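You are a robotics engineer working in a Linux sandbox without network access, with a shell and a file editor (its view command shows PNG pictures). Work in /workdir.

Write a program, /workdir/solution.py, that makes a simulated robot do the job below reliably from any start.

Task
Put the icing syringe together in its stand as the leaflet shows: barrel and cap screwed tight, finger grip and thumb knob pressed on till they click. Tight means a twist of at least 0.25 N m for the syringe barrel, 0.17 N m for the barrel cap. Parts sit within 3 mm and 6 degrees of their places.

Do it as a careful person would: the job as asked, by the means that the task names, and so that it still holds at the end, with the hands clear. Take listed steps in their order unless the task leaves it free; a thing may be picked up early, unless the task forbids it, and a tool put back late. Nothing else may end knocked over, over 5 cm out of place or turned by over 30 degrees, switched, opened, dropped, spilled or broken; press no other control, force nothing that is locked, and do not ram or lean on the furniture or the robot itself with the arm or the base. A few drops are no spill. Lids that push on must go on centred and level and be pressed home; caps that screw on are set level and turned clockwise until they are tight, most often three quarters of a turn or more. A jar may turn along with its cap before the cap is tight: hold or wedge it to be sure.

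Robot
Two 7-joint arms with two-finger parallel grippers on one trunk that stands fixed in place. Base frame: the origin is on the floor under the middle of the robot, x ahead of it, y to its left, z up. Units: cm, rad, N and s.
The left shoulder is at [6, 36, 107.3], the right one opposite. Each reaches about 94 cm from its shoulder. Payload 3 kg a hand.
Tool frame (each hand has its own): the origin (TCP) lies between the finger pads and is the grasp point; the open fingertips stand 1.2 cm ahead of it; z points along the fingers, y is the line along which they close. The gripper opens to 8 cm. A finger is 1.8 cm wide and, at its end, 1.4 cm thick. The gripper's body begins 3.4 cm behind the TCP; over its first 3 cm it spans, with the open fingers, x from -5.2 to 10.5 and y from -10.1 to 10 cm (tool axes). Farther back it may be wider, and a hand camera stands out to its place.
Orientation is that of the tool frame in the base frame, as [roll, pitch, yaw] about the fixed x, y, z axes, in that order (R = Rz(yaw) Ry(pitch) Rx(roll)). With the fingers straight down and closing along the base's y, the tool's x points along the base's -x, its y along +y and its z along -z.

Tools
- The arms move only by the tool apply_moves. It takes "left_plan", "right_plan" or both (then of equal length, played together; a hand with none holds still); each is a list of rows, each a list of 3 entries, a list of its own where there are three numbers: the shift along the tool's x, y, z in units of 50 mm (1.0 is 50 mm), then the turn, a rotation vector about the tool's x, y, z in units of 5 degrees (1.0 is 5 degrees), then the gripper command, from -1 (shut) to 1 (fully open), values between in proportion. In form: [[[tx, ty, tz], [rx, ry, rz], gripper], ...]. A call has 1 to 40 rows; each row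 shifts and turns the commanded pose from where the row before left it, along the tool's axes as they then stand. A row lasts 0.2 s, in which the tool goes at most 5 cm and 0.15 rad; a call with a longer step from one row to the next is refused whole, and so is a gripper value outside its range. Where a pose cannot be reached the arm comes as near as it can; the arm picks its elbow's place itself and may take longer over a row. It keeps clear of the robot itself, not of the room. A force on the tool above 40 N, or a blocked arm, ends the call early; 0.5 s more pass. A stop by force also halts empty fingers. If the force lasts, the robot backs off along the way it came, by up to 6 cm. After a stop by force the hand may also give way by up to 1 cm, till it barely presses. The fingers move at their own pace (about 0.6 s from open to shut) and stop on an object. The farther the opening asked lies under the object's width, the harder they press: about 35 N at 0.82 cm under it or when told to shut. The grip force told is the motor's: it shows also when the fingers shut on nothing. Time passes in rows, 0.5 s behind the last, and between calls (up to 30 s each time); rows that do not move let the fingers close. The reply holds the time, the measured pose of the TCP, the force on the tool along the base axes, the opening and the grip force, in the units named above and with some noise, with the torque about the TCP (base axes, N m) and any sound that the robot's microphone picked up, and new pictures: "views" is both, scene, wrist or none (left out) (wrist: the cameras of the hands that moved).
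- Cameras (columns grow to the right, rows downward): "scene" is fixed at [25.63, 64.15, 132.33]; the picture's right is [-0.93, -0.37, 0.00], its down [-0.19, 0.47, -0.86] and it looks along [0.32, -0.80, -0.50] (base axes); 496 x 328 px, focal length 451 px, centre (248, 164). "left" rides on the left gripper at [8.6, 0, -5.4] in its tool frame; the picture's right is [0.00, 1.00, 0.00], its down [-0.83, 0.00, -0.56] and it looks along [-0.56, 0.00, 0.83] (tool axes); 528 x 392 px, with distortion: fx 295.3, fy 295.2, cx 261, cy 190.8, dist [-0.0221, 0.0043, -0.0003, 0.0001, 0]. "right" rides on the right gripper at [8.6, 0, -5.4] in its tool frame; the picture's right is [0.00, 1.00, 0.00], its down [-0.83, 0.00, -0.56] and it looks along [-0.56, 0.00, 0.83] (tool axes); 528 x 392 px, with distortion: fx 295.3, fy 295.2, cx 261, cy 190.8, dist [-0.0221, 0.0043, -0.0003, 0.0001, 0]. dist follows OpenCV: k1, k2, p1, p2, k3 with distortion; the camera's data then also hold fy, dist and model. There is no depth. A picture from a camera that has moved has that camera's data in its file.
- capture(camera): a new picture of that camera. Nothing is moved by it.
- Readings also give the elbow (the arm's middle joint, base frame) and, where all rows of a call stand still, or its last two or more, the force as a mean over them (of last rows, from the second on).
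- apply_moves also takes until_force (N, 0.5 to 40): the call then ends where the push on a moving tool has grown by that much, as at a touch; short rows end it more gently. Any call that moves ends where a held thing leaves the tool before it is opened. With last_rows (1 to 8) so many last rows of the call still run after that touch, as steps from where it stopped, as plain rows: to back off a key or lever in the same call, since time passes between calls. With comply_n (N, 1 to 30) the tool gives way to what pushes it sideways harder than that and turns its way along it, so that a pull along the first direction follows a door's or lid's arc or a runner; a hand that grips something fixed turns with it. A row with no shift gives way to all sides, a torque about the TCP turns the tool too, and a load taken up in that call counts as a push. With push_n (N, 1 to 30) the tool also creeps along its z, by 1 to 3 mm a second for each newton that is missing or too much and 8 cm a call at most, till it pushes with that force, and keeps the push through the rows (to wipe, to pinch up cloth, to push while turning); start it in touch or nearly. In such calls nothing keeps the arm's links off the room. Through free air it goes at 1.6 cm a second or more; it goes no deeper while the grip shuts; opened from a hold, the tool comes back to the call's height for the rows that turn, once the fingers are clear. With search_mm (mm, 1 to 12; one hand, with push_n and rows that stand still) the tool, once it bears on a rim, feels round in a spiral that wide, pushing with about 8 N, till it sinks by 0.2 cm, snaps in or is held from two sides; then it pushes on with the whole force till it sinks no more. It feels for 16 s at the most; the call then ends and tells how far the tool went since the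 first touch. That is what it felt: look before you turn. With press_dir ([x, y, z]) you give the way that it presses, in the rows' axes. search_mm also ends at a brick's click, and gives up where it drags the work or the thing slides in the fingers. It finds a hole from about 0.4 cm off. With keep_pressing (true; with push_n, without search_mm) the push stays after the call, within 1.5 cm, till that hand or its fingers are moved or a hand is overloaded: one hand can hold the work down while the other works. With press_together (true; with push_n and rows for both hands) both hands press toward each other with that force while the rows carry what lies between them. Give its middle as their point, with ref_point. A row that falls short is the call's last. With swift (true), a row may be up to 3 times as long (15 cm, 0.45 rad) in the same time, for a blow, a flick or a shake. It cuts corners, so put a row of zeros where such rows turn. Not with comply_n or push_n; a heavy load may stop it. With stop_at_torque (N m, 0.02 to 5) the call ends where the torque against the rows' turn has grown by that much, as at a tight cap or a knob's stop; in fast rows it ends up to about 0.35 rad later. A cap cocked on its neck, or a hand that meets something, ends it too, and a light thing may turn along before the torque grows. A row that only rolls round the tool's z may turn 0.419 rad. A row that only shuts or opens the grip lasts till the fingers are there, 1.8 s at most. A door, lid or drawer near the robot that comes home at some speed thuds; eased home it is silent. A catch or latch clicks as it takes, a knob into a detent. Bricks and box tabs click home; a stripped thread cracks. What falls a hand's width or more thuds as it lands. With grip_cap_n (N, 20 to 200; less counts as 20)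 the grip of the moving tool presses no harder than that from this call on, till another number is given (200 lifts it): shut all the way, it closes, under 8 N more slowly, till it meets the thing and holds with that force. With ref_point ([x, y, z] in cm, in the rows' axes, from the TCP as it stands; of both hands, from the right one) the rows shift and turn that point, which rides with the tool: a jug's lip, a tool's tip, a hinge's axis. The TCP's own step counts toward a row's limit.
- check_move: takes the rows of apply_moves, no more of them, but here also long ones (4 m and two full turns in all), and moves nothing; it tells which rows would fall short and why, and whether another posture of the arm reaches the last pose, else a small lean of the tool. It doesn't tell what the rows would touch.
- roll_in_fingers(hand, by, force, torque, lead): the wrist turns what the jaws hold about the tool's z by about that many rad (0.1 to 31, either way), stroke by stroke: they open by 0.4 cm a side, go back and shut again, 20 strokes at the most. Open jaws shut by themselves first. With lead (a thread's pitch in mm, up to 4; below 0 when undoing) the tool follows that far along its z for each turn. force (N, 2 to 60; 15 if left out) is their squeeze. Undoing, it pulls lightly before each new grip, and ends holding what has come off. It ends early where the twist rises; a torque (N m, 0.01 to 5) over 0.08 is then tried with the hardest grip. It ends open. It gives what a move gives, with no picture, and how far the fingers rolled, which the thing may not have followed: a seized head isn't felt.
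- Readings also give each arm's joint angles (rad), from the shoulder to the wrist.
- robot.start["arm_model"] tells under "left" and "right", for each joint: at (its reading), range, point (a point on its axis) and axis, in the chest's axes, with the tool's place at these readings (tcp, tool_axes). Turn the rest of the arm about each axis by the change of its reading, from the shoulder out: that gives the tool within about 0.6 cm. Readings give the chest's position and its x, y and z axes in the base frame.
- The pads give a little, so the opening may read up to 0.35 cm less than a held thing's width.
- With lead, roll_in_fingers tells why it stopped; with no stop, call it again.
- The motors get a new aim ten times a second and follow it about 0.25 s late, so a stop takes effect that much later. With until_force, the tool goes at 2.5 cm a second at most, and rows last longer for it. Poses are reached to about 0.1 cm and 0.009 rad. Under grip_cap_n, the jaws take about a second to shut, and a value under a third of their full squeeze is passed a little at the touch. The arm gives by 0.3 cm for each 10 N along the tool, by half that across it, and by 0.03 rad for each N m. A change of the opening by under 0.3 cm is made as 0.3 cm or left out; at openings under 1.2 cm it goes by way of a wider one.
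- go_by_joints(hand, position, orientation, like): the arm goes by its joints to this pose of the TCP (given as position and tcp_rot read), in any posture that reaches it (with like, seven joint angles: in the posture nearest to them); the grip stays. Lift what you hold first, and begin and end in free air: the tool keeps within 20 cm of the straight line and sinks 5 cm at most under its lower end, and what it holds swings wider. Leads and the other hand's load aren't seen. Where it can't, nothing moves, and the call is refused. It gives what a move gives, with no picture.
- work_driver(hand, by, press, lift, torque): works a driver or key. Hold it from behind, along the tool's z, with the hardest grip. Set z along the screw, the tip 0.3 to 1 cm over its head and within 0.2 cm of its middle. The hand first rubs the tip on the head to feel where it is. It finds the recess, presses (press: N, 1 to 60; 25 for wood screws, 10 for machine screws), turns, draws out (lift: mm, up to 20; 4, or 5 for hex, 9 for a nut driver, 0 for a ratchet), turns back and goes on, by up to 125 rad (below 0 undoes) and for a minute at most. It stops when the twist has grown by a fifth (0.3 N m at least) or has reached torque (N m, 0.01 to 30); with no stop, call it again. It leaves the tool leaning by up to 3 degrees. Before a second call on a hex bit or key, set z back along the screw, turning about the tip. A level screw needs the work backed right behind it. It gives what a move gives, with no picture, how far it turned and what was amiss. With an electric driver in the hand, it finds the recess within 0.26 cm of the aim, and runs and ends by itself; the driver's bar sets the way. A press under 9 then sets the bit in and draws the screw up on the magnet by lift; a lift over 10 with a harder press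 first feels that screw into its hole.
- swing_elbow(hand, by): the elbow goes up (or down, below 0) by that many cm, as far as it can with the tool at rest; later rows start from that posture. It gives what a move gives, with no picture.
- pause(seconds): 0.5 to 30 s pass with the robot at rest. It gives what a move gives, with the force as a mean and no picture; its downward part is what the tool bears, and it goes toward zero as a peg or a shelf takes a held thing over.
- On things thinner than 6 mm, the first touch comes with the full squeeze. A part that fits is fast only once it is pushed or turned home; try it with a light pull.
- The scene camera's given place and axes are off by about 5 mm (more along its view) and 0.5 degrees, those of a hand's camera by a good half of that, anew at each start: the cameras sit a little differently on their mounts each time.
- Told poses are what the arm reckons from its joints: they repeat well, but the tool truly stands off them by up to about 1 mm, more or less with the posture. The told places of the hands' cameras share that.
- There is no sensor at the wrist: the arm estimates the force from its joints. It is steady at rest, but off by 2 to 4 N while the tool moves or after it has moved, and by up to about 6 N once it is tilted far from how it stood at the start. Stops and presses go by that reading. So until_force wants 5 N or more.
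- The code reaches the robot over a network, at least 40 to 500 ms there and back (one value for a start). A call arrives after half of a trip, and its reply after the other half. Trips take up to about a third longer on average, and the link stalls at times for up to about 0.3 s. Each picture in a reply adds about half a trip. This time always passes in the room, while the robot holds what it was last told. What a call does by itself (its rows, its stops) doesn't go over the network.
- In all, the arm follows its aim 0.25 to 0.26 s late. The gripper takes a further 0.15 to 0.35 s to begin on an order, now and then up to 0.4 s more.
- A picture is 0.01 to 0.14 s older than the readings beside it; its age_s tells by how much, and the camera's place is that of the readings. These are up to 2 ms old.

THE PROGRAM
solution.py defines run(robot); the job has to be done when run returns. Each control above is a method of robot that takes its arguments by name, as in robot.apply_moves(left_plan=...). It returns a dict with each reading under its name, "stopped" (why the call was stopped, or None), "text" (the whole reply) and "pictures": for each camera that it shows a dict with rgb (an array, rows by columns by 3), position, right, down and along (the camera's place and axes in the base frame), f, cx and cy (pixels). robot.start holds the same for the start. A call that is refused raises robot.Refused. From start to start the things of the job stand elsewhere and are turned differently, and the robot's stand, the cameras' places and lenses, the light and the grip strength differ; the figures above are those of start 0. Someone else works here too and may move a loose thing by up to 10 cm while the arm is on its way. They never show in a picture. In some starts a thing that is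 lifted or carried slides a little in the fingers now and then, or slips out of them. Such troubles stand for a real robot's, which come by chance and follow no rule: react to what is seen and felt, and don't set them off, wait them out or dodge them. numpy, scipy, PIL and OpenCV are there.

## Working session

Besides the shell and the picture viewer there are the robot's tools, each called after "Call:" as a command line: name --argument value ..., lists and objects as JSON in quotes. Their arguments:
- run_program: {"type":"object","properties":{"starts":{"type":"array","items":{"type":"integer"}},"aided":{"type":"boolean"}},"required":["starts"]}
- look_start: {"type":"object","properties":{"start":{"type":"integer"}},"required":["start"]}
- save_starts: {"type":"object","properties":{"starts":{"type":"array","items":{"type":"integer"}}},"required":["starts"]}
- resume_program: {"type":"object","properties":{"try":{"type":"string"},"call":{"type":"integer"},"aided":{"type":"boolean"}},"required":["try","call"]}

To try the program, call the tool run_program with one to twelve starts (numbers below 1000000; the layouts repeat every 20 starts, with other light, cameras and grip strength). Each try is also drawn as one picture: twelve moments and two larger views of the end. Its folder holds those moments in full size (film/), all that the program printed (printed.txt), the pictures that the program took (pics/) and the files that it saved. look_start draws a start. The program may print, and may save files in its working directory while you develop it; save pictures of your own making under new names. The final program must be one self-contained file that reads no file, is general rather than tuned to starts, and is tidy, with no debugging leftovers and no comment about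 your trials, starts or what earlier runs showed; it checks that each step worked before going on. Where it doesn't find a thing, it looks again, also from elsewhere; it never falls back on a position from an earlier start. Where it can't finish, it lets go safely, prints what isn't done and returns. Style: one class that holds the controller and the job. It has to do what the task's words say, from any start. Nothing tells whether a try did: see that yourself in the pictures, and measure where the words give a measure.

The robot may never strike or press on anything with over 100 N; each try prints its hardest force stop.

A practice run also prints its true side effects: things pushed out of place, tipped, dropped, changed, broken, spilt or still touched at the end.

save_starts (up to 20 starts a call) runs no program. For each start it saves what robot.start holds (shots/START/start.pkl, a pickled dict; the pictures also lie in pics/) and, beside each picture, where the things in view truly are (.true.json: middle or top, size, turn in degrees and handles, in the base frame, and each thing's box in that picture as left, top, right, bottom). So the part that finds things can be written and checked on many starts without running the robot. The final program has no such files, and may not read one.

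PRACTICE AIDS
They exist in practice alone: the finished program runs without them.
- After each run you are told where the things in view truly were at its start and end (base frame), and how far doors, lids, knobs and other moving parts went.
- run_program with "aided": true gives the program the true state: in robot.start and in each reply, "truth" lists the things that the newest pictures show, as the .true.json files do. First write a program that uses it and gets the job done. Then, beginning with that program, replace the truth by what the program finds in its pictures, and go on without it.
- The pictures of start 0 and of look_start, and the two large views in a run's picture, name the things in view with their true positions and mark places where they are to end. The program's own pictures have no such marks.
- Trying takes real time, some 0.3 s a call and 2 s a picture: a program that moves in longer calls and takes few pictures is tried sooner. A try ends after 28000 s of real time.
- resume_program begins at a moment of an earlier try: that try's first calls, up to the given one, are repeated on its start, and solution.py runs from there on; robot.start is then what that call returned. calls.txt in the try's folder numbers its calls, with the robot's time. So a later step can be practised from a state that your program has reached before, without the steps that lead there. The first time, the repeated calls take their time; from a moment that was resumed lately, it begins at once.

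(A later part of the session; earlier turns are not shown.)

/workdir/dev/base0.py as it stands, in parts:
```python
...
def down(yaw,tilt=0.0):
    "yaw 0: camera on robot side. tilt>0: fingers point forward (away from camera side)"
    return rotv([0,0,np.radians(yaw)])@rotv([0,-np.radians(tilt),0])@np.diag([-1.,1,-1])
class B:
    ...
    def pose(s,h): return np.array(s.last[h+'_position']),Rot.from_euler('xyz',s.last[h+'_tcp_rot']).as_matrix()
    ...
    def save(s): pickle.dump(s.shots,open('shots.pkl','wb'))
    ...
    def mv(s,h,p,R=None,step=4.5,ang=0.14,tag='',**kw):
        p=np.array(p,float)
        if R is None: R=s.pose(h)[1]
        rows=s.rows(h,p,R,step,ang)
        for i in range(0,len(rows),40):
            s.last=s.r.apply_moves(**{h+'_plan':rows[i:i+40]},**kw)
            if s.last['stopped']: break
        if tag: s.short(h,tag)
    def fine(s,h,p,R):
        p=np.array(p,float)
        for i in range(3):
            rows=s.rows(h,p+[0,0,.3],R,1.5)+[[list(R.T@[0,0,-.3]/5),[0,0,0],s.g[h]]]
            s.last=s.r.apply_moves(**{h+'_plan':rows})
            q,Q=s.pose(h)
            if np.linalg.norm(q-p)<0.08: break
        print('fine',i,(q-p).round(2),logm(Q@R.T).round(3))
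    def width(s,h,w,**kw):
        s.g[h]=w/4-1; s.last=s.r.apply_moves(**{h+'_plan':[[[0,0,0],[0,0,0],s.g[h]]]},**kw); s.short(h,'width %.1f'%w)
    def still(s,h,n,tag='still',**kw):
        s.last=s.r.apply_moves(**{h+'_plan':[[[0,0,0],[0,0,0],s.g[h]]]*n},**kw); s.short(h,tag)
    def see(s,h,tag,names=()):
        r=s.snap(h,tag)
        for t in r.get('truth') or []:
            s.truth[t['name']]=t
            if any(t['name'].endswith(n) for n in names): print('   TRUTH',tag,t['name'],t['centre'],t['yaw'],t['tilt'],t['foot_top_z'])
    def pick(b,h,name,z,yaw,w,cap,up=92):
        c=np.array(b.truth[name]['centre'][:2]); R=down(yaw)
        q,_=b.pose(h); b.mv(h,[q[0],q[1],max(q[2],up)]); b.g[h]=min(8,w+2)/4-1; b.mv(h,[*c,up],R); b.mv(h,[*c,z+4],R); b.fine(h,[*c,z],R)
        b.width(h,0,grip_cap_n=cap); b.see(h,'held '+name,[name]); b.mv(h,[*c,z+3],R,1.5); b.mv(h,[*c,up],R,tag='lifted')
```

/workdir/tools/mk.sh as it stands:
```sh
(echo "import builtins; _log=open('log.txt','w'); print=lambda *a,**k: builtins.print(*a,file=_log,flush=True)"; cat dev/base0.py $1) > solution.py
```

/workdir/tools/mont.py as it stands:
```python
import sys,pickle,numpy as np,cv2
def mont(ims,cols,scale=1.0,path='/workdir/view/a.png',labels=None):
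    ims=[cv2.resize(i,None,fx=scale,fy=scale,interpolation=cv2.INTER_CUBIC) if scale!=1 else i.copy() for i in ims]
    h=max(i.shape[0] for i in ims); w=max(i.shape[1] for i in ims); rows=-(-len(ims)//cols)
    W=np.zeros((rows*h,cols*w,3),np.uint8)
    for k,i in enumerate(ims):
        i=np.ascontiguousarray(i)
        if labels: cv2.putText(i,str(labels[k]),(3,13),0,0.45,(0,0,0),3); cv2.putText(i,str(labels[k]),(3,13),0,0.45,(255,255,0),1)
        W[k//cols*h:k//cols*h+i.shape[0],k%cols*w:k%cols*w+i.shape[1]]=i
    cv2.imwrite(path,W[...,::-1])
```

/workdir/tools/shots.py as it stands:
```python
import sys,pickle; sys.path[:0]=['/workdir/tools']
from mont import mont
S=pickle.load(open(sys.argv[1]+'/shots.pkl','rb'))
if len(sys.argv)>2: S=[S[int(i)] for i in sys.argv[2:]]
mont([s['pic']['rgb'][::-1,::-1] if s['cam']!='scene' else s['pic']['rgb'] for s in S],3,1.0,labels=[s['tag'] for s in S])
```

View /workdir/view/a.png

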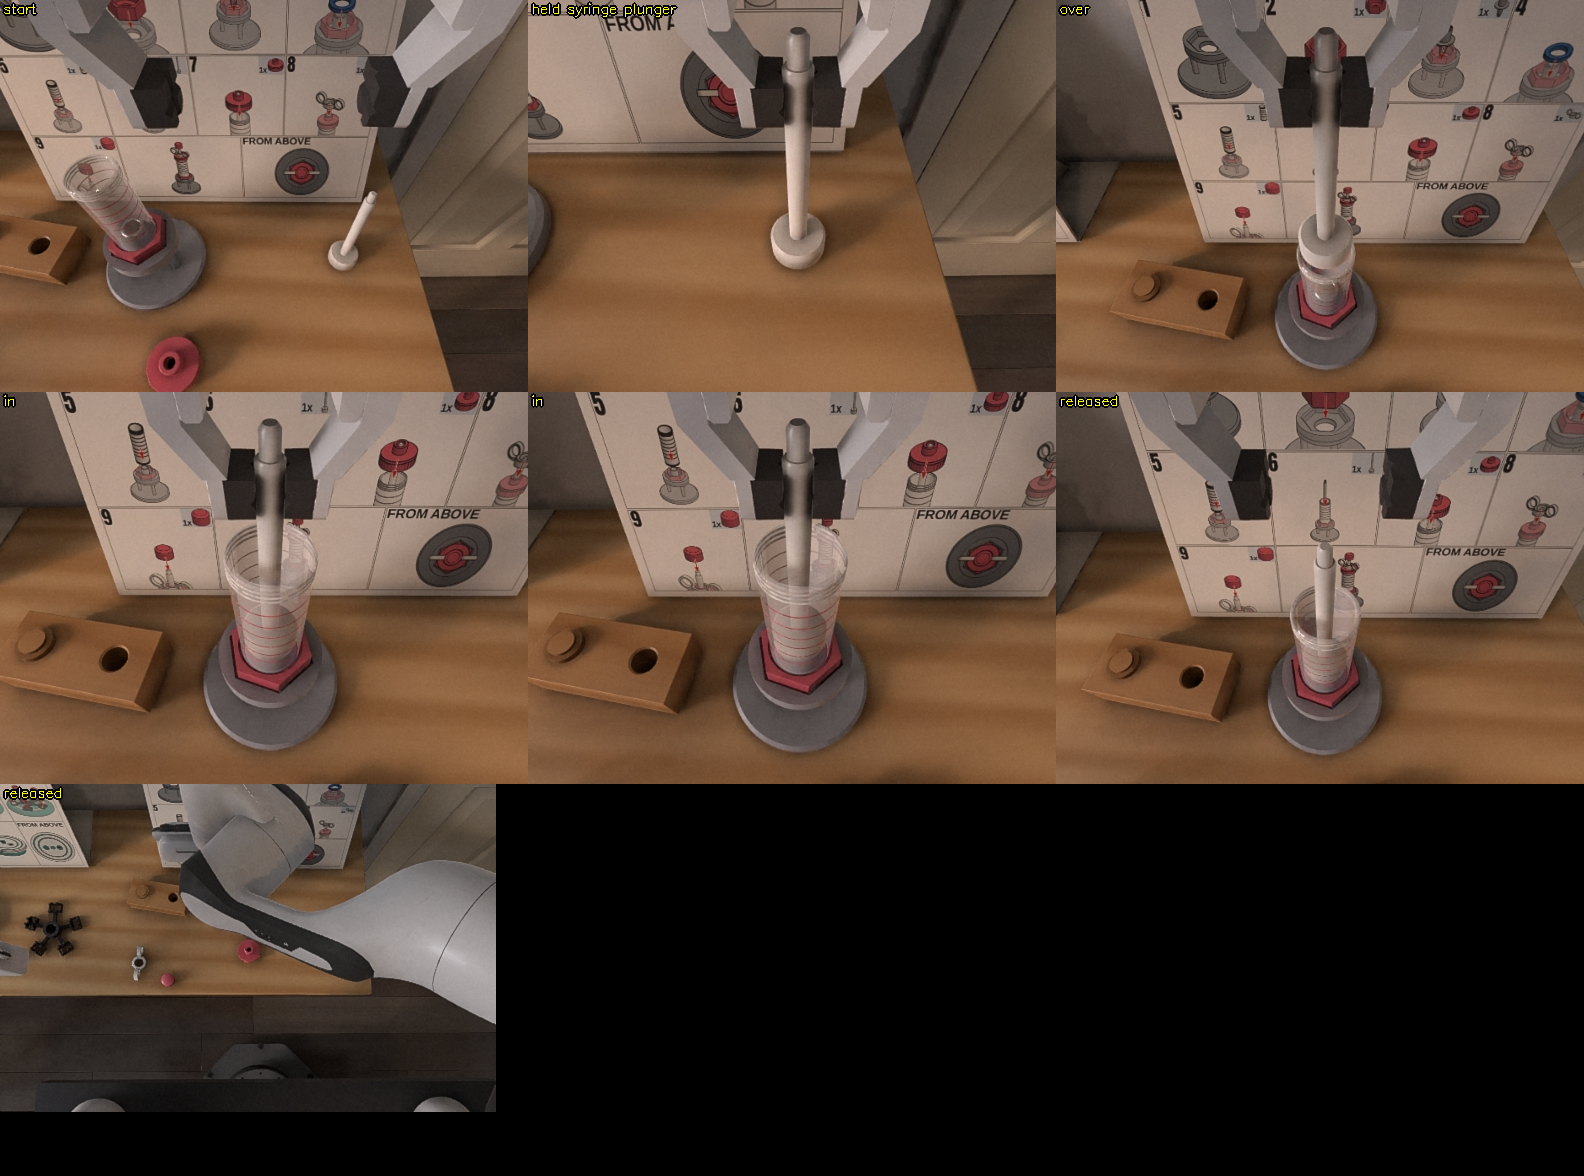

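```bash
cd /workdir; cat > dev/x6.py <<'E'
def run(robot):
    b=B(robot); h='right'
    b.last=robot.pause(seconds=0.5); b.mv(h,[48,4,101],down(0)); b.see(h,'start',['barrel','stand','plunger'])
    S=np.array([55.6,8.4])
    b.pick(h,'barrel cap',77.3,20,2,200,101); R=down(200)
    b.mv(h,[48,4,101],down(100)); b.mv(h,[*S,101],R); b.fine(h,[*S,100.3],R); b.see(h,'over',['cap'])
    for z in (98,97,96,95,94,93,92.5):
        b.mv(h,[*S,z],R,0.4,until_force=8,tag='down'); 
        if b.last['stopped']: break
    b.see(h,'in',['cap'])
    b.still(h,8,'push',push_n=10); b.see(h,'in',['cap'])
    for k in range(3):
      for i in range(10):
        b.last=robot.apply_moves(right_plan=[[[0,0,0],[0,0,0.6],-1]]*9,push_n=8,stop_at_torque=0.3)
        T={t['name']:t for t in robot.capture(camera=h)['truth']}
        print(i,np.degrees(b.last[h+'_tcp_rot'][2]).round(1),b.last[h+'_position'],b.last[h+'_wrist_force'],b.last[h+'_wrist_torque'],[T[n]['yaw'] for n in('barrel cap','syringe barrel','syringe stand') if n in T],T['barrel cap']['foot_top_z'],b.last['stopped'])
        if b.last['stopped']: break
      if b.last['stopped']: break
      b.width(h,3.5); p,_=b.pose(h); b.mv(h,p,down(60),ang=0.4); b.mv(h,p,down(200),ang=0.4); b.width(h,0)
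    b.see(h,'turned',['cap'])
    b.save()
E
sh tools/mk.sh dev/x6.py
```

```text
(no output)
```

Call:
resume_program --try "016_start32" --call 166 --aided true

```text
start 32: the program ran to its end; ended at 404 s after 41 calls; force stops 0; side effects: sy cap is still touched; picture: runs/017_start32/film.png
truly, at the start (base frame, cm): syringe stand middle [55.6, 8.4, 77.2], turned -79.0 degrees; nozzle ring middle [43.7, 13.3, 75.1], turned -156.0 degrees; star nozzle middle [51.1, -4.7, 76.8], turned 145.0 degrees; silicone seal middle [57.4, 28.0, 78.4], turned -100.0 degrees; syringe plunger middle [56.1, -13.9, 80.7], turned -165.0 degrees; syringe barrel middle [42.6, -11.7, 76.0], turned -103.0 degrees; barrel cap middle [44.5, 4.3, 75.4], turned 88.0 degrees; finger grip middle [41.9, 28.6, 75.3], turned -5.0 degrees; thumb knob middle [38.1, 22.1, 74.9], turned -54.0 degrees; nozzle holder middle [56.7, 24.4, 76.2], turned -100.0 degrees; roller cage middle [49.5, 48.4, 74.9], turned -72.0 degrees; syringe leaflet middle [71.6, 3.2, 88.3], turned -91.0 degrees; bronze bush middle [42.0, 57.5, 74.9], turned -90.0 degrees; turntable leaflet middle [71.9, 62.5, 88.3], turned -90.0 degrees
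truly, at the end (base frame, cm): syringe stand middle [55.6, 8.4, 77.2], turned -79.0 degrees; nozzle ring middle [55.6, 8.4, 80.7], turned -139.0 degrees; star nozzle middle [55.7, 8.4, 79.9], turned 155.0 degrees; silicone seal middle [55.7, 8.4, 80.6], turned -174.0 degrees; syringe plunger middle [55.7, 8.4, 89.5], turned -164.0 degrees; syringe barrel middle [55.7, 8.4, 85.9], turned -98.0 degrees; barrel cap middle [55.7, 8.4, 91.7], turned 71.0 degrees; finger grip middle [41.9, 28.6, 75.3], turned -5.0 degrees; thumb knob middle [38.1, 22.1, 74.9], turned -54.0 degrees; syringe leaflet middle [71.6, 3.2, 88.3], turned -91.0 degrees; nozzle holder middle [56.7, 24.4, 76.2], turned -100.0 degrees; bronze bush middle [42.0, 57.5, 74.9], turned -90.0 degrees; roller cage middle [49.5, 48.4, 74.9], turned -72.0 degrees; turntable foot middle [51.5, 70.0, 77.1], turned -90.0 degrees
```

```bash
cd /workdir; for d in runs/017*; do echo $d; cat $d/log.txt | cut -c1-220 | sed -e 's/tilt \[[^]]*\]//' ; tail -1 $d/calls.txt; done; python tools/shots.py runs/017_start32
```

```text
runs/017_start32
   TRUTH start syringe stand [55.6, 8.4, 77.2] -79.0 0 [74.0, 80.5]
   TRUTH start syringe plunger [55.6, 8.4, 89.4] -165.0 0 [82.7, 96.2]
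   TRUTH start syringe barrel [55.6, 8.4, 85.9] -98.0 0 [80.9, 90.9]
fine 0 [-0.01  0.    0.03] [ 0.002 -0.004 -0.001]
width 0.0 t 345.4 [44.47  4.3  77.34]  F [0.3, 0.5, 0.8] M [-0.17, 0.26, -0.08] op 1.86 37.7  []
   TRUTH held barrel cap barrel cap [44.5, 4.3, 75.4] 88.0 0 [74.0, 76.8]
lifted t 349.6 [ 44.5    4.47 101.06]  F [0.1, 1.1, -1.8] M [-0.24, 0.34, 0.09] op 1.86 38.0  []
fine 0 [ 0.04 -0.04  0.02] [-0.001 -0.001  0.004]
   TRUTH over barrel cap [55.6, 8.4, 98.4] -92.0 0 [97.0, 99.8]
down t 360.9 [55.6   8.43 97.97]  F [0.6, 0.5, 1.0] M [-0.23, 0.43, 0.03] op 1.85 37.6  []
down t 362.5 [55.57  8.39 96.99]  F [0.0, 0.9, 0.3] M [-0.26, 0.11, -0.08] op 1.85 37.6  []
down t 364.2 [55.57  8.39 96.04]  F [0.6, 1.4, 0.0] M [-0.26, 0.3, -0.1] op 1.86 38.1  []
down t 365.9 [55.61  8.45 94.89]  F [0.0, 0.4, 0.8] M [-0.16, 0.3, -0.05] op 1.86 37.9  []
down t 367.6 [55.63  8.39 94.08]  F [0.3, 0.0, 0.8] M [-0.11, 0.29, 0.03] op 1.86 38.3  []
down t 369.4 [55.65  8.41 93.82]  F [-0.3, 0.4, 2.4] M [-0.19, 0.13, 0.01] op 1.86 38.2 stopped in row 3 (right hand): the force on the tool changed by as much as was asked; the commanded  []
   TRUTH in barrel cap [55.6, 8.4, 91.9] -91.0 0 [90.5, 93.3]
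push t 372.9 [55.68  8.41 93.82]  F [-2.3, -0.8, 10.3] M [-0.18, 0.21, 0.03] op 1.85 37.9  []
   TRUTH in barrel cap [55.7, 8.4, 91.9] -91.0 0 [90.4, 93.3]
0 -6.7 [55.66, 8.42, 93.79] [-0.5, 0.0, 6.4] [-0.01, 0.04, -0.11] [-117.0, -99.0, -79.0] [90.4, 93.3] None
1 -33.8 [55.64, 8.42, 93.77] [-1.3, -0.4, 8.7] [-0.12, 0.35, -0.06] [-144.0, -99.0, -79.0] [90.4, 93.2] None
2 -60.7 [55.65, 8.44, 93.76] [-1.7, -1.0, 7.2] [-0.04, 0.25, 0.1] [-171.0, -99.0, -79.0] [90.4, 93.2] None
3 -88.0 [55.66, 8.45, 93.74] [-1.8, -0.5, 7.9] [-0.07, 0.3, -0.01] [162.0, -99.0, -79.0] [90.4, 93.2] None
4 -114.8 [55.66, 8.47, 93.72] [-1.2, -1.6, 7.6] [-0.12, 0.46, -0.01] [136.0, -99.0, -79.0] [90.3, 93.2] None
5 -141.9 [55.65, 8.45, 93.69] [-0.9, -1.8, 7.2] [-0.07, 0.24, -0.06] [109.0, -99.0, -79.0] [90.3, 93.1] None
6 -168.5 [55.71, 8.42, 93.68] [-2.6, 0.5, 8.1] [-0.46, -0.12, -0.3] [83.0, -99.0, -79.0] [90.3, 93.1] None
7 179.1 [55.67, 8.44, 93.67] [-0.4, -0.4, -0.4] [-0.28, 0.05, 0.04] [71.0, -98.0, -79.0] [90.3, 93.1] stopped in row 5 (right hand): the torque grew by the amount asked; the commanded pose is now the measured one
   TRUTH turned barrel cap [55.7, 8.4, 91.7] 71.0 0 [90.3, 93.1]
207 403.3 s capture
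```

View /workdir/view/a.png

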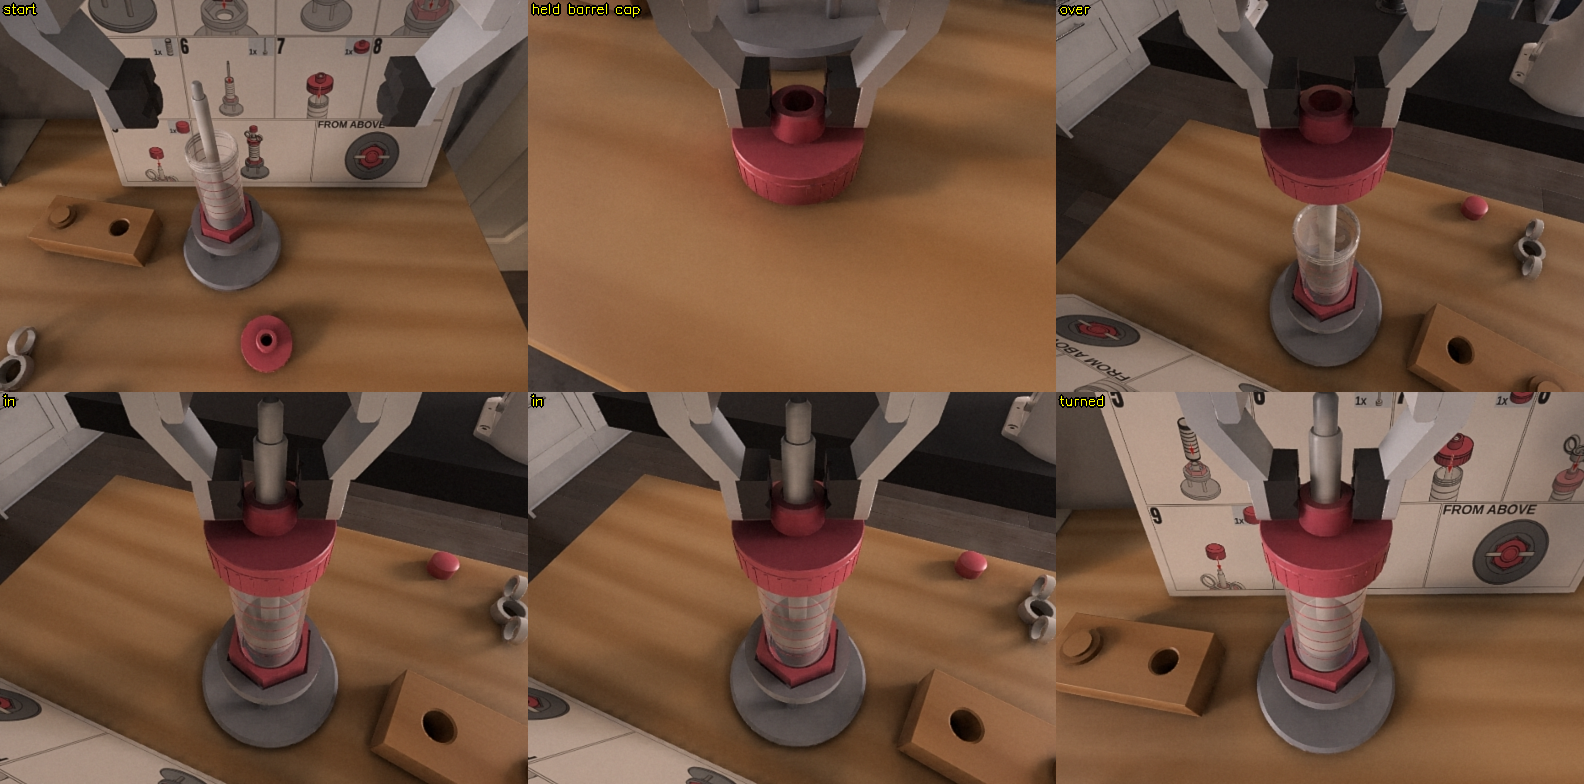

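```bash
cd /workdir; cat > dev/x6.py <<'E'
def run(robot):
    b=B(robot); h='right'
    b.last=robot.pause(seconds=0.5); S=[55.62,8.41]
    for k in range(3):
      b.width(h,3.5); p,_=b.pose(h); p[:2]=S; b.mv(h,p,down(60),ang=0.4); b.mv(h,p,down(200),ang=0.4); b.width(h,0); stuck=0; y0=0
      for i in range(18):
        b.last=robot.apply_moves(right_plan=[[[0,0,0],[0,0,0.6],-1]]*5,push_n=8)
        T={t['name']:t for t in robot.capture(camera=h)['truth']}
        print(i,np.degrees(b.last[h+'_tcp_rot'][2]).round(1),b.last[h+'_position'],b.last[h+'_wrist_force'],b.last[h+'_wrist_torque'],[T[n]['yaw'] for n in('barrel cap','syringe barrel','syringe stand') if n in T],T['barrel cap']['foot_top_z'],b.last['stopped'],b.last['text'].split('\n')[19:])
        stuck+=abs(T['barrel cap']['yaw']-y0)<6; y0=T['barrel cap']['yaw']
        if stuck>3: break
      if stuck>3: break
    b.width(h,3.5); p,R=b.pose(h); b.mv(h,p+[0,0,6],R); b.see(h,'turned',['cap'])
    b.save()
E
sh tools/mk.sh dev/x6.py
```

```text
(no output)
```

Call:
resume_program --try "017_start32" --call 207 --aided true

```text
start 32: the program ran to its end; ended at 579 s after 118 calls; force stops 0; side effects: none; picture: runs/018_start32/film.png
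truly, at the start (base frame, cm): syringe stand middle [55.6, 8.4, 77.2], turned -79.0 degrees; nozzle ring middle [43.7, 13.3, 75.1], turned -156.0 degrees; star nozzle middle [51.1, -4.7, 76.8], turned 145.0 degrees; silicone seal middle [57.4, 28.0, 78.4], turned -100.0 degrees; syringe plunger middle [56.1, -13.9, 80.7], turned -165.0 degrees; syringe barrel middle [42.6, -11.7, 76.0], turned -103.0 degrees; barrel cap middle [44.5, 4.3, 75.4], turned 88.0 degrees; finger grip middle [41.9, 28.6, 75.3], turned -5.0 degrees; thumb knob middle [38.1, 22.1, 74.9], turned -54.0 degrees; nozzle holder middle [56.7, 24.4, 76.2], turned -100.0 degrees; roller cage middle [49.5, 48.4, 74.9], turned -72.0 degrees; syringe leaflet middle [71.6, 3.2, 88.3], turned -91.0 degrees; bronze bush middle [42.0, 57.5, 74.9], turned -90.0 degrees; turntable leaflet middle [71.9, 62.5, 88.3], turned -90.0 degrees
truly, at the end (base frame, cm): syringe stand middle [55.6, 8.4, 77.2], turned -79.0 degrees; nozzle ring middle [55.6, 8.4, 80.7], turned -141.0 degrees; star nozzle middle [55.7, 8.4, 79.8], turned 152.0 degrees; silicone seal middle [55.7, 8.3, 80.6], turned -178.0 degrees; syringe plunger middle [55.6, 8.4, 89.4], turned -157.0 degrees; syringe barrel middle [55.6, 8.4, 85.9], turned -102.0 degrees; barrel cap middle [55.6, 8.4, 91.1], turned 84.0 degrees; finger grip middle [41.9, 28.6, 75.3], turned -5.0 degrees; thumb knob middle [38.1, 22.1, 74.9], turned -54.0 degrees; syringe leaflet middle [71.6, 3.2, 88.3], turned -91.0 degrees; nozzle holder middle [56.7, 24.4, 76.2], turned -100.0 degrees; bronze bush middle [42.0, 57.5, 74.9], turned -90.0 degrees; roller cage middle [49.5, 48.4, 74.9], turned -72.0 degrees; turntable foot middle [51.5, 70.0, 77.1], turned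 -90.0 degrees
```

```bash
cd /workdir; for d in runs/018*; do echo $d; cat $d/log.txt | cut -c1-220 | sed -e 's/tilt \[[^]]*\]//' ; tail -1 $d/calls.txt; done
```

```text
runs/018_start32
width 3.5 t 406.8 [55.78  8.43 93.67]  F [-0.2, -1.2, -0.7] M [-0.12, 0.04, 0.06] op 3.56 0.1  []
width 0.0 t 412.5 [55.7   8.43 93.75]  F [0.5, -0.1, -0.7] M [-0.12, 0.2, 0.1] op 1.85 38.0  []
0 4.8 [55.7, 8.45, 93.73] [0.5, -0.4, 6.0] [-0.3, 0.07, 0.07] [56.0, -98.0, -79.0] [90.3, 93.1] None ['chest axes: [[1.0, 0.0, 0.0001], [0.0, 1.0, 0.0], [-0.0001, 0.0, 1.0]]']
1 -10.4 [55.72, 8.48, 93.72] [-1.0, -2.2, 8.9] [-0.14, 0.26, 0.1] [40.0, -98.0, -79.0] [90.3, 93.1] None ['chest axes: [[1.0, 0.0, 0.0002], [0.0, 1.0, 0.0001], [-0.0002, -0.0001, 1.0]]']
2 -25.5 [55.7, 8.47, 93.71] [-1.6, -3.1, 9.1] [-0.05, 0.53, 0.01] [25.0, -98.0, -79.0] [90.2, 93.1] None ['chest axes: [[1.0, 0.0, 0.0002], [0.0, 1.0, 0.0001], [-0.0002, -0.0001, 1.0]]']
3 -40.1 [55.66, 8.46, 93.7] [1.0, -1.4, 6.8] [-0.23, 0.41, -0.13] [11.0, -98.0, -79.0] [90.2, 93.1] None ['chest axes: [[1.0, 0.0, 0.0001], [0.0, 1.0, 0.0001], [-0.0001, -0.0001, 1.0]]']
4 -55.2 [55.69, 8.5, 93.69] [-1.8, -2.0, 7.8] [-0.2, 0.3, 0.06] [-4.0, -98.0, -79.0] [90.2, 93.1] None ['chest axes: [[1.0, 0.0, 0.0002], [0.0, 1.0, 0.0001], [-0.0002, -0.0001, 1.0]]']
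5 -70.3 [55.67, 8.47, 93.67] [-0.8, -0.9, 5.8] [-0.3, 0.11, 0.16] [-20.0, -98.0, -79.0] [90.2, 93.1] None ['chest axes: [[1.0, 0.0, 0.0001], [0.0, 1.0, 0.0001], [-0.0001, -0.0001, 1.0]]']
6 -85.5 [55.7, 8.49, 93.67] [1.2, -2.3, 8.8] [0.04, 0.37, -0.01] [-35.0, -98.0, -79.0] [90.2, 93.1] None ['chest axes: [[1.0, 0.0, 0.0002], [0.0, 1.0, 0.0001], [-0.0002, -0.0001, 1.0]]']
7 -100.3 [55.7, 8.47, 93.65] [-0.5, -0.5, 7.5] [-0.12, 0.14, -0.02] [-50.0, -98.0, -79.0] [90.2, 93.0] None ['chest axes: [[1.0, 0.0, 0.0002], [0.0, 1.0, 0.0001], [-0.0002, -0.0001, 1.0]]']
8 -115.4 [55.69, 8.54, 93.62] [-0.4, -2.2, 9.1] [-0.01, 0.23, -0.01] [-65.0, -98.0, -79.0] [90.2, 93.0] None ['chest axes: [[1.0, 0.0, 0.0001], [0.0, 1.0, 0.0001], [-0.0001, -0.0001, 1.0]]']
9 -130.2 [55.7, 8.51, 93.6] [-0.2, -1.9, 7.5] [-0.17, -0.03, -0.15] [-80.0, -98.0, -79.0] [90.1, 93.0] None ['chest axes: [[1.0, 0.0, 0.0002], [0.0, 1.0, 0.0001], [-0.0002, -0.0001, 1.0]]']
10 -145.2 [55.72, 8.49, 93.58] [-1.8, -2.0, 7.8] [-0.1, 0.15, -0.21] [-95.0, -98.0, -79.0] [90.1, 93.0] None ['chest axes: [[1.0, 0.0, 0.0002], [0.0, 1.0, 0.0], [-0.0002, 0.0, 1.0]]']
11 -160.5 [55.76, 8.5, 93.6] [-1.8, -1.4, 7.1] [-0.2, -0.04, 0.03] [-111.0, -98.0, -79.0] [90.1, 93.0] None ['chest axes: [[1.0, 0.0, 0.0], [0.0, 1.0, 0.0], [0.0, 0.0, 1.0]]']
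12 -175.3 [55.71, 8.52, 93.59] [-0.6, -2.7, 8.5] [-0.27, 0.28, -0.22] [-126.0, -98.0, -79.0] [90.1, 93.0] None ['chest axes: [[1.0, 0.0, 0.0003], [0.0, 1.0, 0.0001], [-0.0003, -0.0001, 1.0]]']
13 169.6 [55.68, 8.51, 93.55] [-2.6, -2.6, 9.0] [-0.08, 0.31, 0.0] [-141.0, -98.0, -79.0] [90.1, 93.0] None ['chest axes: [[1.0, 0.0, 0.0002], [0.0, 1.0, 0.0001], [-0.0002, -0.0001, 1.0]]']
14 154.6 [55.63, 8.48, 93.52] [-1.6, -0.5, 7.4] [-0.15, 0.21, -0.04] [-156.0, -98.0, -79.0] [90.1, 92.9] None ['chest axes: [[1.0, 0.0, 0.0002], [0.0, 1.0, 0.0001], [-0.0002, -0.0001, 1.0]]']
15 139.7 [55.63, 8.51, 93.51] [-0.7, -1.9, 6.7] [-0.2, 0.31, 0.06] [-171.0, -98.0, -79.0] [90.1, 92.9] None ['chest axes: [[1.0, 0.0, 0.0002], [0.0, 1.0, 0.0001], [-0.0002, -0.0001, 1.0]]']
16 124.5 [55.68, 8.49, 93.5] [-1.6, -0.3, 7.9] [-0.09, 0.25, -0.02] [174.0, -98.0, -79.0] [90.1, 92.9] None ['chest axes: [[1.0, 0.0, 0.0002], [0.0, 1.0, 0.0], [-0.0002, 0.0, 1.0]]']
17 109.9 [55.72, 8.49, 93.49] [-1.7, -2.1, 7.7] [0.0, 0.12, 0.08] [159.0, -98.0, -79.0] [90.1, 92.9] None ['chest axes: [[1.0, 0.0, 0.0002], [0.0, 1.0, 0.0001], [-0.0002, -0.0001, 1.0]]']
width 3.5 t 466.3 [55.71  8.5  93.49]  F [-0.1, -1.3, -0.8] M [0.05, 0.17, 0.05] op 3.56 0.1  []
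width 0.0 t 472.5 [55.56  8.44 93.44]  F [0.4, 0.7, -0.8] M [-0.06, 0.3, -0.09] op 1.86 37.6  []
0 4.7 [55.61, 8.48, 93.42] [-2.7, -2.3, 9.2] [-0.09, 0.19, -0.03] [147.0, -98.0, -79.0] [90.0, 92.9] None ['chest axes: [[1.0, 0.0, 0.0002], [0.0, 1.0, 0.0001], [-0.0002, -0.0001, 1.0]]']
1 -10.1 [55.6, 8.46, 93.41] [-2.0, -1.4, 7.0] [-0.25, 0.32, 0.16] [132.0, -98.0, -79.0] [90.0, 92.9] None ['chest axes: [[1.0, 0.0, 0.0002], [0.0, 1.0, 0.0001], [-0.0002, -0.0001, 1.0]]']
2 -25.0 [55.61, 8.5, 93.39] [-0.8, -1.2, 8.2] [-0.36, 0.11, 0.09] [117.0, -98.0, -79.0] [90.0, 92.8] None ['chest axes: [[1.0, 0.0, 0.0003], [0.0, 1.0, 0.0001], [-0.0003, -0.0001, 1.0]]']
3 -40.3 [55.58, 8.49, 93.38] [0.0, -0.5, 7.1] [-0.41, 0.22, 0.25] [102.0, -98.0, -79.0] [90.0, 92.8] None ['chest axes: [[1.0, 0.0, 0.0002], [0.0, 1.0, 0.0001], [-0.0002, -0.0001, 1.0]]']
4 -55.3 [55.6, 8.49, 93.37] [-0.6, 0.6, 8.1] [-0.28, 0.51, 0.13] [87.0, -98.0, -79.0] [90.0, 92.8] None ['chest axes: [[1.0, 0.0, 0.0002], [0.0, 1.0, 0.0], [-0.0002, 0.0, 1.0]]']
5 -70.1 [55.61, 8.49, 93.36] [0.5, 0.9, 7.7] [-0.12, 0.35, 0.01] [72.0, -98.0, -79.0] [90.0, 92.8] None ['chest axes: [[1.0, 0.0, 0.0002], [0.0, 1.0, 0.0], [-0.0002, 0.0, 1.0]]']
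6 -84.9 [55.63, 8.49, 93.35] [1.5, -0.5, 6.1] [-0.19, 0.2, 0.08] [57.0, -98.0, -79.0] [90.0, 92.8] None ['chest axes: [[1.0, 0.0, 0.0001], [0.0, 1.0, 0.0], [-0.0001, 0.0, 1.0]]']
7 -99.9 [55.65, 8.5, 93.34] [1.1, -0.6, 8.7] [0.05, 0.22, 0.01] [42.0, -98.0, -79.0] [90.0, 92.8] None ['chest axes: [[1.0, 0.0, 0.0002], [0.0, 1.0, 0.0], [-0.0002, 0.0, 1.0]]']
8 -114.9 [55.66, 8.52, 93.33] [0.5, 1.6, 5.0] [-0.25, 0.17, 0.13] [27.0, -98.0, -79.0] [90.0, 92.8] None ['chest axes: [[1.0, 0.0, 0.0001], [0.0, 1.0, 0.0001], [-0.0001, -0.0001, 1.0]]']
9 -130.2 [55.68, 8.5, 93.32] [0.4, 1.9, 5.6] [-0.35, -0.03, -0.12] [11.0, -99.0, -79.0] [89.9, 92.7] None ['chest axes: [[1.0, -0.0001, 0.0001], [0.0001, 1.0, 0.0001], [-0.0001, -0.0001, 1.0]]']
10 -145.3 [55.71, 8.5, 93.31] [-1.8, -1.8, 9.1] [-0.15, 0.09, -0.11] [-4.0, -99.0, -79.0] [89.9, 92.7] None ['chest axes: [[1.0, 0.0, 0.0002], [0.0, 1.0, 0.0001], [-0.0002, -0.0001, 1.0]]']
11 -160.4 [55.69, 8.48, 93.29] [-0.2, -2.1, 9.9] [-0.22, 0.25, -0.21] [-19.0, -99.0, -79.0] [89.9, 92.7] None ['chest axes: [[1.0, 0.0, 0.0002], [0.0, 1.0, 0.0001], [-0.0002, -0.0001, 1.0]]']
12 -174.9 [55.7, 8.47, 93.28] [0.8, -2.0, 6.8] [-0.1, 0.16, -0.05] [-33.0, -99.0, -79.0] [89.9, 92.7] None ['chest axes: [[1.0, 0.0, 0.0001], [0.0, 1.0, 0.0001], [-0.0001, -0.0001, 1.0]]']
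13 170.1 [55.69, 8.43, 93.27] [1.4, -1.0, 9.0] [-0.12, 0.19, 0.01] [-49.0, -99.0, -79.0] [89.9, 92.7] None ['chest axes: [[1.0, 0.0, 0.0001], [0.0, 1.0, 0.0], [-0.0001, 0.0, 1.0]]']
14 154.9 [55.69, 8.41, 93.26] [-1.0, -1.5, 7.5] [-0.09, 0.14, 0.09] [-64.0, -99.0, -79.0] [89.9, 92.7] None ['chest axes: [[1.0, 0.0, 0.0002], [0.0, 1.0, 0.0001], [-0.0002, -0.0001, 1.0]]']
15 139.6 [55.69, 8.41, 93.25] [-0.2, -3.4, 8.6] [-0.37, 0.38, -0.06] [-79.0, -99.0, -79.0] [89.9, 92.7] None ['chest axes: [[1.0, 0.0, 0.0002], [0.0, 1.0, 0.0001], [-0.0002, -0.0001, 1.0]]']
16 124.9 [55.7, 8.39, 93.24] [-0.7, -1.9, 6.9] [-0.19, 0.37, 0.1] [-94.0, -99.0, -79.0] [89.9, 92.7] None ['chest axes: [[1.0, 0.0, 0.0002], [0.0, 1.0, 0.0001], [-0.0002, -0.0001, 1.0]]']
17 109.9 [55.65, 8.39, 93.23] [0.3, -2.2, 9.0] [-0.27, 0.29, 0.2] [-109.0, -99.0, -79.0] [89.8, 92.7] None ['chest axes: [[1.0, 0.0, 0.0001], [0.0, 1.0, 0.0001], [-0.0001, -0.0001, 1.0]]']
width 3.5 t 525.0 [55.62  8.38 93.2 ]  F [0.6, -0.2, 0.3] M [-0.17, 0.24, 0.16] op 3.44 0.0  []
width 0.0 t 531.4 [55.64  8.42 93.11]  F [0.1, 0.4, -1.2] M [-0.16, 0.29, 0.0] op 1.88 38.2  []
0 4.2 [55.68, 8.46, 93.1] [-0.1, -1.7, 6.7] [-0.17, 0.14, 0.02] [-124.0, -99.0, -79.0] [89.8, 92.6] None ['chest axes: [[1.0, 0.0, 0.0001], [0.0, 1.0, 0.0], [-0.0001, 0.0, 1.0]]']
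1 -10.5 [55.68, 8.45, 93.08] [-0.1, -2.1, 7.2] [-0.14, 0.41, -0.06] [-139.0, -99.0, -79.0] [89.8, 92.6] None ['chest axes: [[1.0, 0.0, 0.0002], [0.0, 1.0, 0.0001], [-0.0002, -0.0001, 1.0]]']
2 -25.8 [55.68, 8.45, 93.07] [-2.3, -1.8, 8.8] [-0.25, 0.25, -0.28] [-154.0, -99.0, -79.0] [89.8, 92.6] None ['chest axes: [[1.0, 0.0, 0.0002], [0.0, 1.0, 0.0001], [-0.0002, -0.0001, 1.0]]']
3 -40.6 [55.68, 8.44, 93.06] [-1.0, -1.9, 8.6] [-0.12, 0.2, -0.09] [-169.0, -99.0, -79.0] [89.8, 92.6] None ['chest axes: [[1.0, 0.0, 0.0002], [0.0, 1.0, 0.0001], [-0.0002, -0.0001, 1.0]]']
4 -55.8 [55.65, 8.41, 93.04] [-0.4, -2.6, 6.0] [0.11, 0.16, 0.17] [175.0, -99.0, -79.0] [89.8, 92.6] None ['chest axes: [[1.0, 0.0, 0.0001], [0.0, 1.0, 0.0001], [-0.0001, -0.0001, 1.0]]']
5 -70.8 [55.66, 8.44, 93.02] [-0.9, -3.0, 9.4] [-0.08, 0.23, 0.03] [160.0, -99.0, -79.0] [89.8, 92.6] None ['chest axes: [[1.0, 0.0, 0.0002], [0.0, 1.0, 0.0002], [-0.0002, -0.0002, 1.0]]']
6 -85.5 [55.7, 8.5, 93.02] [-0.9, -1.5, 7.1] [-0.17, 0.4, 0.03] [145.0, -99.0, -79.0] [89.7, 92.6] None ['chest axes: [[1.0, 0.0, 0.0002], [0.0, 1.0, 0.0001], [-0.0002, -0.0001, 1.0]]']
7 -100.8 [55.71, 8.47, 93.0] [0.2, -2.4, 8.6] [-0.14, -0.04, -0.11] [130.0, -99.0, -79.0] [89.7, 92.6] None ['chest axes: [[1.0, 0.0, 0.0002], [0.0, 1.0, 0.0001], [-0.0002, -0.0001, 1.0]]']
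8 -115.4 [55.66, 8.45, 92.98] [-0.1, -0.5, 7.8] [-0.23, 0.13, 0.05] [115.0, -99.0, -79.0] [89.7, 92.6] None ['chest axes: [[1.0, 0.0, 0.0001], [0.0, 1.0, 0.0], [-0.0001, 0.0, 1.0]]']
9 -130.5 [55.68, 8.45, 92.97] [-2.0, -2.0, 7.9] [-0.02, -0.14, 0.06] [100.0, -100.0, -79.0] [89.7, 92.6] None ['chest axes: [[1.0, 0.0, 0.0002], [0.0, 1.0, 0.0001], [-0.0002, -0.0001, 1.0]]']
10 -145.1 [55.7, 8.49, 92.97] [1.4, -2.5, 8.2] [-0.21, 0.17, 0.07] [86.0, -101.0, -79.0] [89.7, 92.6] None ['chest axes: [[1.0, 0.0, 0.0002], [0.0, 1.0, 0.0001], [-0.0002, -0.0001, 1.0]]']
11 -160.4 [55.73, 8.49, 92.89] [-0.2, -1.6, 6.9] [-0.03, 0.05, 0.1] [85.0, -101.0, -79.0] [89.7, 92.5] None ['chest axes: [[1.0, 0.0, 0.0001], [0.0, 1.0, 0.0001], [-0.0001, -0.0001, 1.0]]']
12 -175.1 [55.79, 8.41, 92.83] [1.9, -1.5, 7.1] [-0.14, 0.15, 0.25] [85.0, -102.0, -79.0] [89.7, 92.5] None ['chest axes: [[1.0, 0.0, 0.0001], [0.0, 1.0, 0.0001], [-0.0001, -0.0001, 1.0]]']
13 169.8 [55.8, 8.38, 92.8] [-0.7, -3.7, 7.7] [-0.32, 0.28, 0.23] [84.0, -102.0, -79.0] [89.7, 92.5] None ['chest axes: [[1.0, 0.0, 0.0002], [0.0, 1.0, 0.0001], [-0.0002, -0.0001, 1.0]]']
14 155.0 [55.8, 8.38, 92.8] [-0.1, -4.2, 7.6] [-0.17, 0.25, 0.39] [84.0, -102.0, -79.0] [89.7, 92.5] None ['chest axes: [[1.0, 0.0, 0.0002], [0.0, 1.0, 0.0001], [-0.0002, -0.0001, 1.0]]']
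width 3.5 t 576.2 [55.79  8.38 92.81]  F [-0.3, -0.7, -1.3] M [-0.02, 0.17, 0.03] op 3.47 0.0  []
   TRUTH turned barrel cap [55.6, 8.4, 91.1] 84.0 0 [89.7, 92.5]
325 578.4 s capture
```

```bash
cd /workdir; cat > dev/x6.py <<'E'
def run(robot):
    b=B(robot); h='right'
    b.last=robot.pause(seconds=0.5); S=[55.62,8.41]; b.g[h]=-0.1
    def mz(): return np.array([robot.pause(seconds=0.5)[h+'_wrist_torque'][2] for i in range(6)])
    for cap,yaw in ((20,-20),(25,20),(200,60),(25,100),(200,140)):
        b.mv(h,[*S,94],down(yaw),ang=0.14); b.fine(h,[*S,92.95],down(yaw)); b.width(h,0,grip_cap_n=cap); y0=b.last[h+'_tcp_rot'][2]
        b.last=robot.apply_moves(right_plan=[[[0,0,0],[0,0,0.6],-1]]*7); y1=b.last[h+'_tcp_rot'][2]; a=mz(); b.width(h,3.5); y2=b.last[h+'_tcp_rot'][2]; c=mz()
        print('CAP',cap,a.mean().round(3),a.std().round(3),c.mean().round(3),'twist',(a.mean()-c.mean()).round(3),'lag',round(y1-y2,4))
    b.mv(h,[*S,101],down(60)); b.see(h,'capped',['cap','stand']); b.mv(h,[40,-30,105],down(40)); h='left'
    b.pick(h,'finger grip',75.7,-5,3,200,100); R=down(-19)
    b.mv(h,[*S,100],R); b.fine(h,[*S,98.8],R); b.see(h,'over',['grip'])
    for z in (96,94.6,94.2,93.9,93.6,93.3,93.0,92.8,92.6,92.4):
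        b.mv(h,[*S,z],R,0.3,tag='down')
        if b.last['stopped'] or b.last[h+'_wrist_force'][2]>28: break
    b.see(h,'in',['grip']); b.width(h,5); b.mv(h,[*S,100],R); b.see(h,'released',['grip'])
    b.pick(h,'thumb knob',75.5,0,3,200,100); R=down(-19)
    b.mv(h,[*S,100],R); b.fine(h,[*S,98.5],R); b.see(h,'over',['knob'])
    for z in (97.8,97.5,97.2,96.9,96.7,96.5,96.3,96.1,95.9):
        b.mv(h,[*S,z],R,0.3,tag='down')
        if b.last['stopped'] or b.last[h+'_wrist_force'][2]>28: break
    b.see(h,'in',['knob']); b.width(h,5); b.mv(h,[*S,102],R); b.mv(h,[44,8,102],R); b.see(h,'released',['knob','grip','cap'])
    b.save()
E
sh tools/mk.sh dev/x6.py
```

```text
(no output)
```

Call:
resume_program --try "018_start32" --call 325 --aided true

```text
start 32: the program ran to its end; ended at 816 s after 143 calls; force stops 0; side effects: none; picture: runs/019_start32/film.png
truly, at the start (base frame, cm): syringe stand middle [55.6, 8.4, 77.2], turned -79.0 degrees; nozzle ring middle [43.7, 13.3, 75.1], turned -156.0 degrees; star nozzle middle [51.1, -4.7, 76.8], turned 145.0 degrees; silicone seal middle [57.4, 28.0, 78.4], turned -100.0 degrees; syringe plunger middle [56.1, -13.9, 80.7], turned -165.0 degrees; syringe barrel middle [42.6, -11.7, 76.0], turned -103.0 degrees; barrel cap middle [44.5, 4.3, 75.4], turned 88.0 degrees; finger grip middle [41.9, 28.6, 75.3], turned -5.0 degrees; thumb knob middle [38.1, 22.1, 74.9], turned -54.0 degrees; nozzle holder middle [56.7, 24.4, 76.2], turned -100.0 degrees; roller cage middle [49.5, 48.4, 74.9], turned -72.0 degrees; syringe leaflet middle [71.6, 3.2, 88.3], turned -91.0 degrees; bronze bush middle [42.0, 57.5, 74.9], turned -90.0 degrees; turntable leaflet middle [71.9, 62.5, 88.3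], turned -90.0 degrees
truly, at the end (base frame, cm): syringe stand middle [55.6, 8.4, 77.2], turned -79.0 degrees; nozzle ring middle [55.6, 8.4, 80.7], turned -141.0 degrees; star nozzle middle [55.6, 8.4, 79.8], turned 152.0 degrees; silicone seal middle [55.7, 8.3, 80.6], turned -179.0 degrees; syringe plunger middle [55.7, 8.4, 89.4], turned -157.0 degrees; syringe barrel middle [55.6, 8.4, 85.9], turned -103.0 degrees; barrel cap middle [55.6, 8.4, 91.1], turned 84.0 degrees; finger grip middle [55.6, 8.4, 92.7], turned -18.0 degrees; thumb knob middle [55.7, 8.4, 96.1], turned -72.0 degrees; syringe leaflet middle [71.6, 3.2, 88.3], turned -91.0 degrees; nozzle holder middle [56.7, 24.4, 76.2], turned -100.0 degrees
```

```bash
cd /workdir; for d in runs/019*; do echo $d; grep -v -e ^fine -e '^width 3.5' $d/log.txt | cut -c1-220 | sed -e 's/tilt \[[^]]*\]//' ; tail -1 $d/calls.txt; done; python tools/shots.py runs/019_start32 1 2 3 5 6 8
```

```text
runs/019_start32
width 0.0 t 585.0 [55.63  8.36 92.99]  F [0.8, 0.5, 0.6] M [-0.24, 0.23, 0.0] op 1.9 19.0  []
CAP 20 0.09 0.01 0.03 twist 0.06 lag 0.0
width 0.0 t 613.5 [55.67  8.44 92.98]  F [1.3, -0.9, 0.5] M [-0.13, 0.36, 0.06] op 1.92 22.1  []
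CAP 25 0.245 0.01 0.097 twist 0.148 lag 0.009
width 0.0 t 645.0 [55.57  8.45 92.89]  F [1.0, 1.6, -0.5] M [-0.12, 0.41, -0.15] op 1.89 38.2  []
CAP 200 0.027 0.007 -0.108 twist 0.135 lag 0.002
width 0.0 t 673.6 [55.61  8.44 93.01]  F [0.5, -0.3, 0.2] M [-0.1, 0.25, -0.03] op 1.89 22.9  []
CAP 25 -0.107 0.007 -0.16 twist 0.053 lag 0.0
width 0.0 t 701.4 [55.6   8.45 92.9 ]  F [1.3, 0.2, 0.7] M [-0.11, 0.1, 0.02] op 1.9 38.3  []
CAP 200 0.285 0.017 0.112 twist 0.173 lag 0.012
   TRUTH capped syringe stand [55.6, 8.4, 77.2] -79.0 0 [74.0, 80.5]
   TRUTH capped barrel cap [55.6, 8.4, 91.1] 83.0 0 [89.7, 92.5]
width 0.0 t 742.6 [41.93 28.64 75.65]  F [0.3, -0.8, 1.5] M [0.25, 0.09, 0.14] op 2.9 38.1  []
   TRUTH held finger grip finger grip [41.9, 28.6, 75.3] -5.0 0 [74.0, 76.7]
lifted t 747.3 [41.84 28.58 99.99]  F [-1.3, -0.2, 0.7] M [0.14, -0.14, -0.15] op 2.9 37.4  []
   TRUTH over finger grip [55.6, 8.4, 98.4] -18.0 0 [97.1, 99.8]
down t 756.2 [55.62  8.39 96.06]  F [-1.4, 0.1, 0.5] M [0.1, 0.0, 0.11] op 2.9 37.7  []
down t 758.2 [55.64  8.4  94.63]  F [-0.3, 0.8, 1.1] M [-0.07, 0.09, 0.05] op 2.9 37.6  []
down t 759.7 [55.65  8.39 94.24]  F [-0.3, 0.8, 1.4] M [-0.05, -0.06, 0.09] op 2.9 38.1  []
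down t 761.0 [55.62  8.39 93.86]  F [0.1, 0.2, -0.2] M [-0.02, 0.02, 0.06] op 2.9 38.2  []
down t 762.3 [55.61  8.41 93.67]  F [-0.3, 0.2, 0.5] M [0.04, 0.02, -0.02] op 2.9 38.1  []
down t 763.8 [55.6   8.41 93.24]  F [-0.5, -0.7, 0.5] M [0.2, 0.11, 0.08] op 2.9 38.0  []
down t 765.0 [55.64  8.38 93.09]  F [-1.0, -0.5, 3.6] M [0.17, 0.07, 0.08] op 2.9 37.8  []
down t 766.2 [55.67  8.39 93.08]  F [-2.4, -1.4, 6.8] M [0.15, 0.04, 0.04] op 2.9 38.2  []
down t 767.6 [55.68  8.38 93.09]  F [-1.2, -1.3, 16.3] M [0.15, 0.0, 0.06] op 2.9 37.8  []
down t 769.3 [55.67  8.37 92.82]  F [-3.4, -1.9, 24.9] M [0.22, -0.08, 0.08] op 2.9 38.3  ['heard: snap']
   TRUTH in finger grip [55.6, 8.4, 92.6] -18.0 0 [91.3, 94.0]
width 5.0 t 772.6 [55.66  8.37 92.82]  F [-1.4, -2.1, 0.1] M [0.29, -0.18, 0.11] op 5.0 0.1  []
   TRUTH released finger grip [55.6, 8.4, 92.7] -18.0 0 [91.3, 94.0]
width 0.0 t 784.0 [38.13 22.14 75.47]  F [-0.3, -0.2, 1.3] M [0.22, 0.1, 0.19] op 2.7 37.1  []
   TRUTH held thumb knob thumb knob [38.1, 22.2, 74.9] -54.0 0 [74.0, 75.8]
lifted t 789.4 [ 38.18  22.09 100.01]  F [-0.9, 0.4, -1.0] M [0.04, 0.02, -0.02] op 2.7 38.1  []
   TRUTH over thumb knob [55.6, 8.5, 97.9] -73.0 1 [97.0, 98.9]
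down t 797.5 [55.56  8.37 97.81]  F [1.1, 0.1, -0.3] M [0.07, 0.23, 0.12] op 2.7 38.2  []
down t 799.0 [55.69  8.43 97.52]  F [1.1, 1.6, -0.1] M [-0.11, 0.23, 0.07] op 2.7 38.1  []
down t 800.4 [55.61  8.41 97.15]  F [1.4, 0.5, 0.5] M [0.05, 0.16, 0.17] op 2.7 37.9  []
down t 801.8 [55.62  8.38 96.94]  F [0.4, 0.2, 1.7] M [0.01, 0.05, -0.04] op 2.7 37.4  []
down t 803.1 [55.65  8.36 96.84]  F [0.6, 1.1, 4.5] M [0.02, 0.14, -0.07] op 2.7 38.3  []
down t 804.5 [55.65  8.44 96.81]  F [-0.2, 0.6, 11.7] M [0.04, 0.2, -0.05] op 2.7 37.9  []
down t 805.9 [55.69  8.34 96.79]  F [-0.9, 1.1, 18.8] M [-0.04, 0.21, -0.02] op 2.7 37.8  []
down t 807.5 [55.68  8.36 96.48]  F [-1.1, 0.4, 26.1] M [-0.02, -0.04, 0.12] op 2.72 38.0  ['heard: snap']
down t 809.1 [55.65  8.34 96.11]  F [-0.6, -0.1, 26.7] M [0.01, 0.01, 0.04] op 2.77 38.2  []
   TRUTH in thumb knob [55.6, 8.4, 96.1] -72.0 0 [95.2, 97.0]
width 5.0 t 812.0 [55.72  8.36 96.12]  F [-1.3, -0.5, 0.7] M [0.11, -0.05, -0.01] op 4.97 0.1  []
   TRUTH released barrel cap [55.6, 8.4, 91.1] 84.0 0 [89.7, 92.5]
   TRUTH released finger grip [55.6, 8.4, 92.7] -18.0 0 [91.3, 94.0]
   TRUTH released thumb knob [55.7, 8.4, 96.1] -72.0 0 [95.2, 97.0]
468 815.7 s capture
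```

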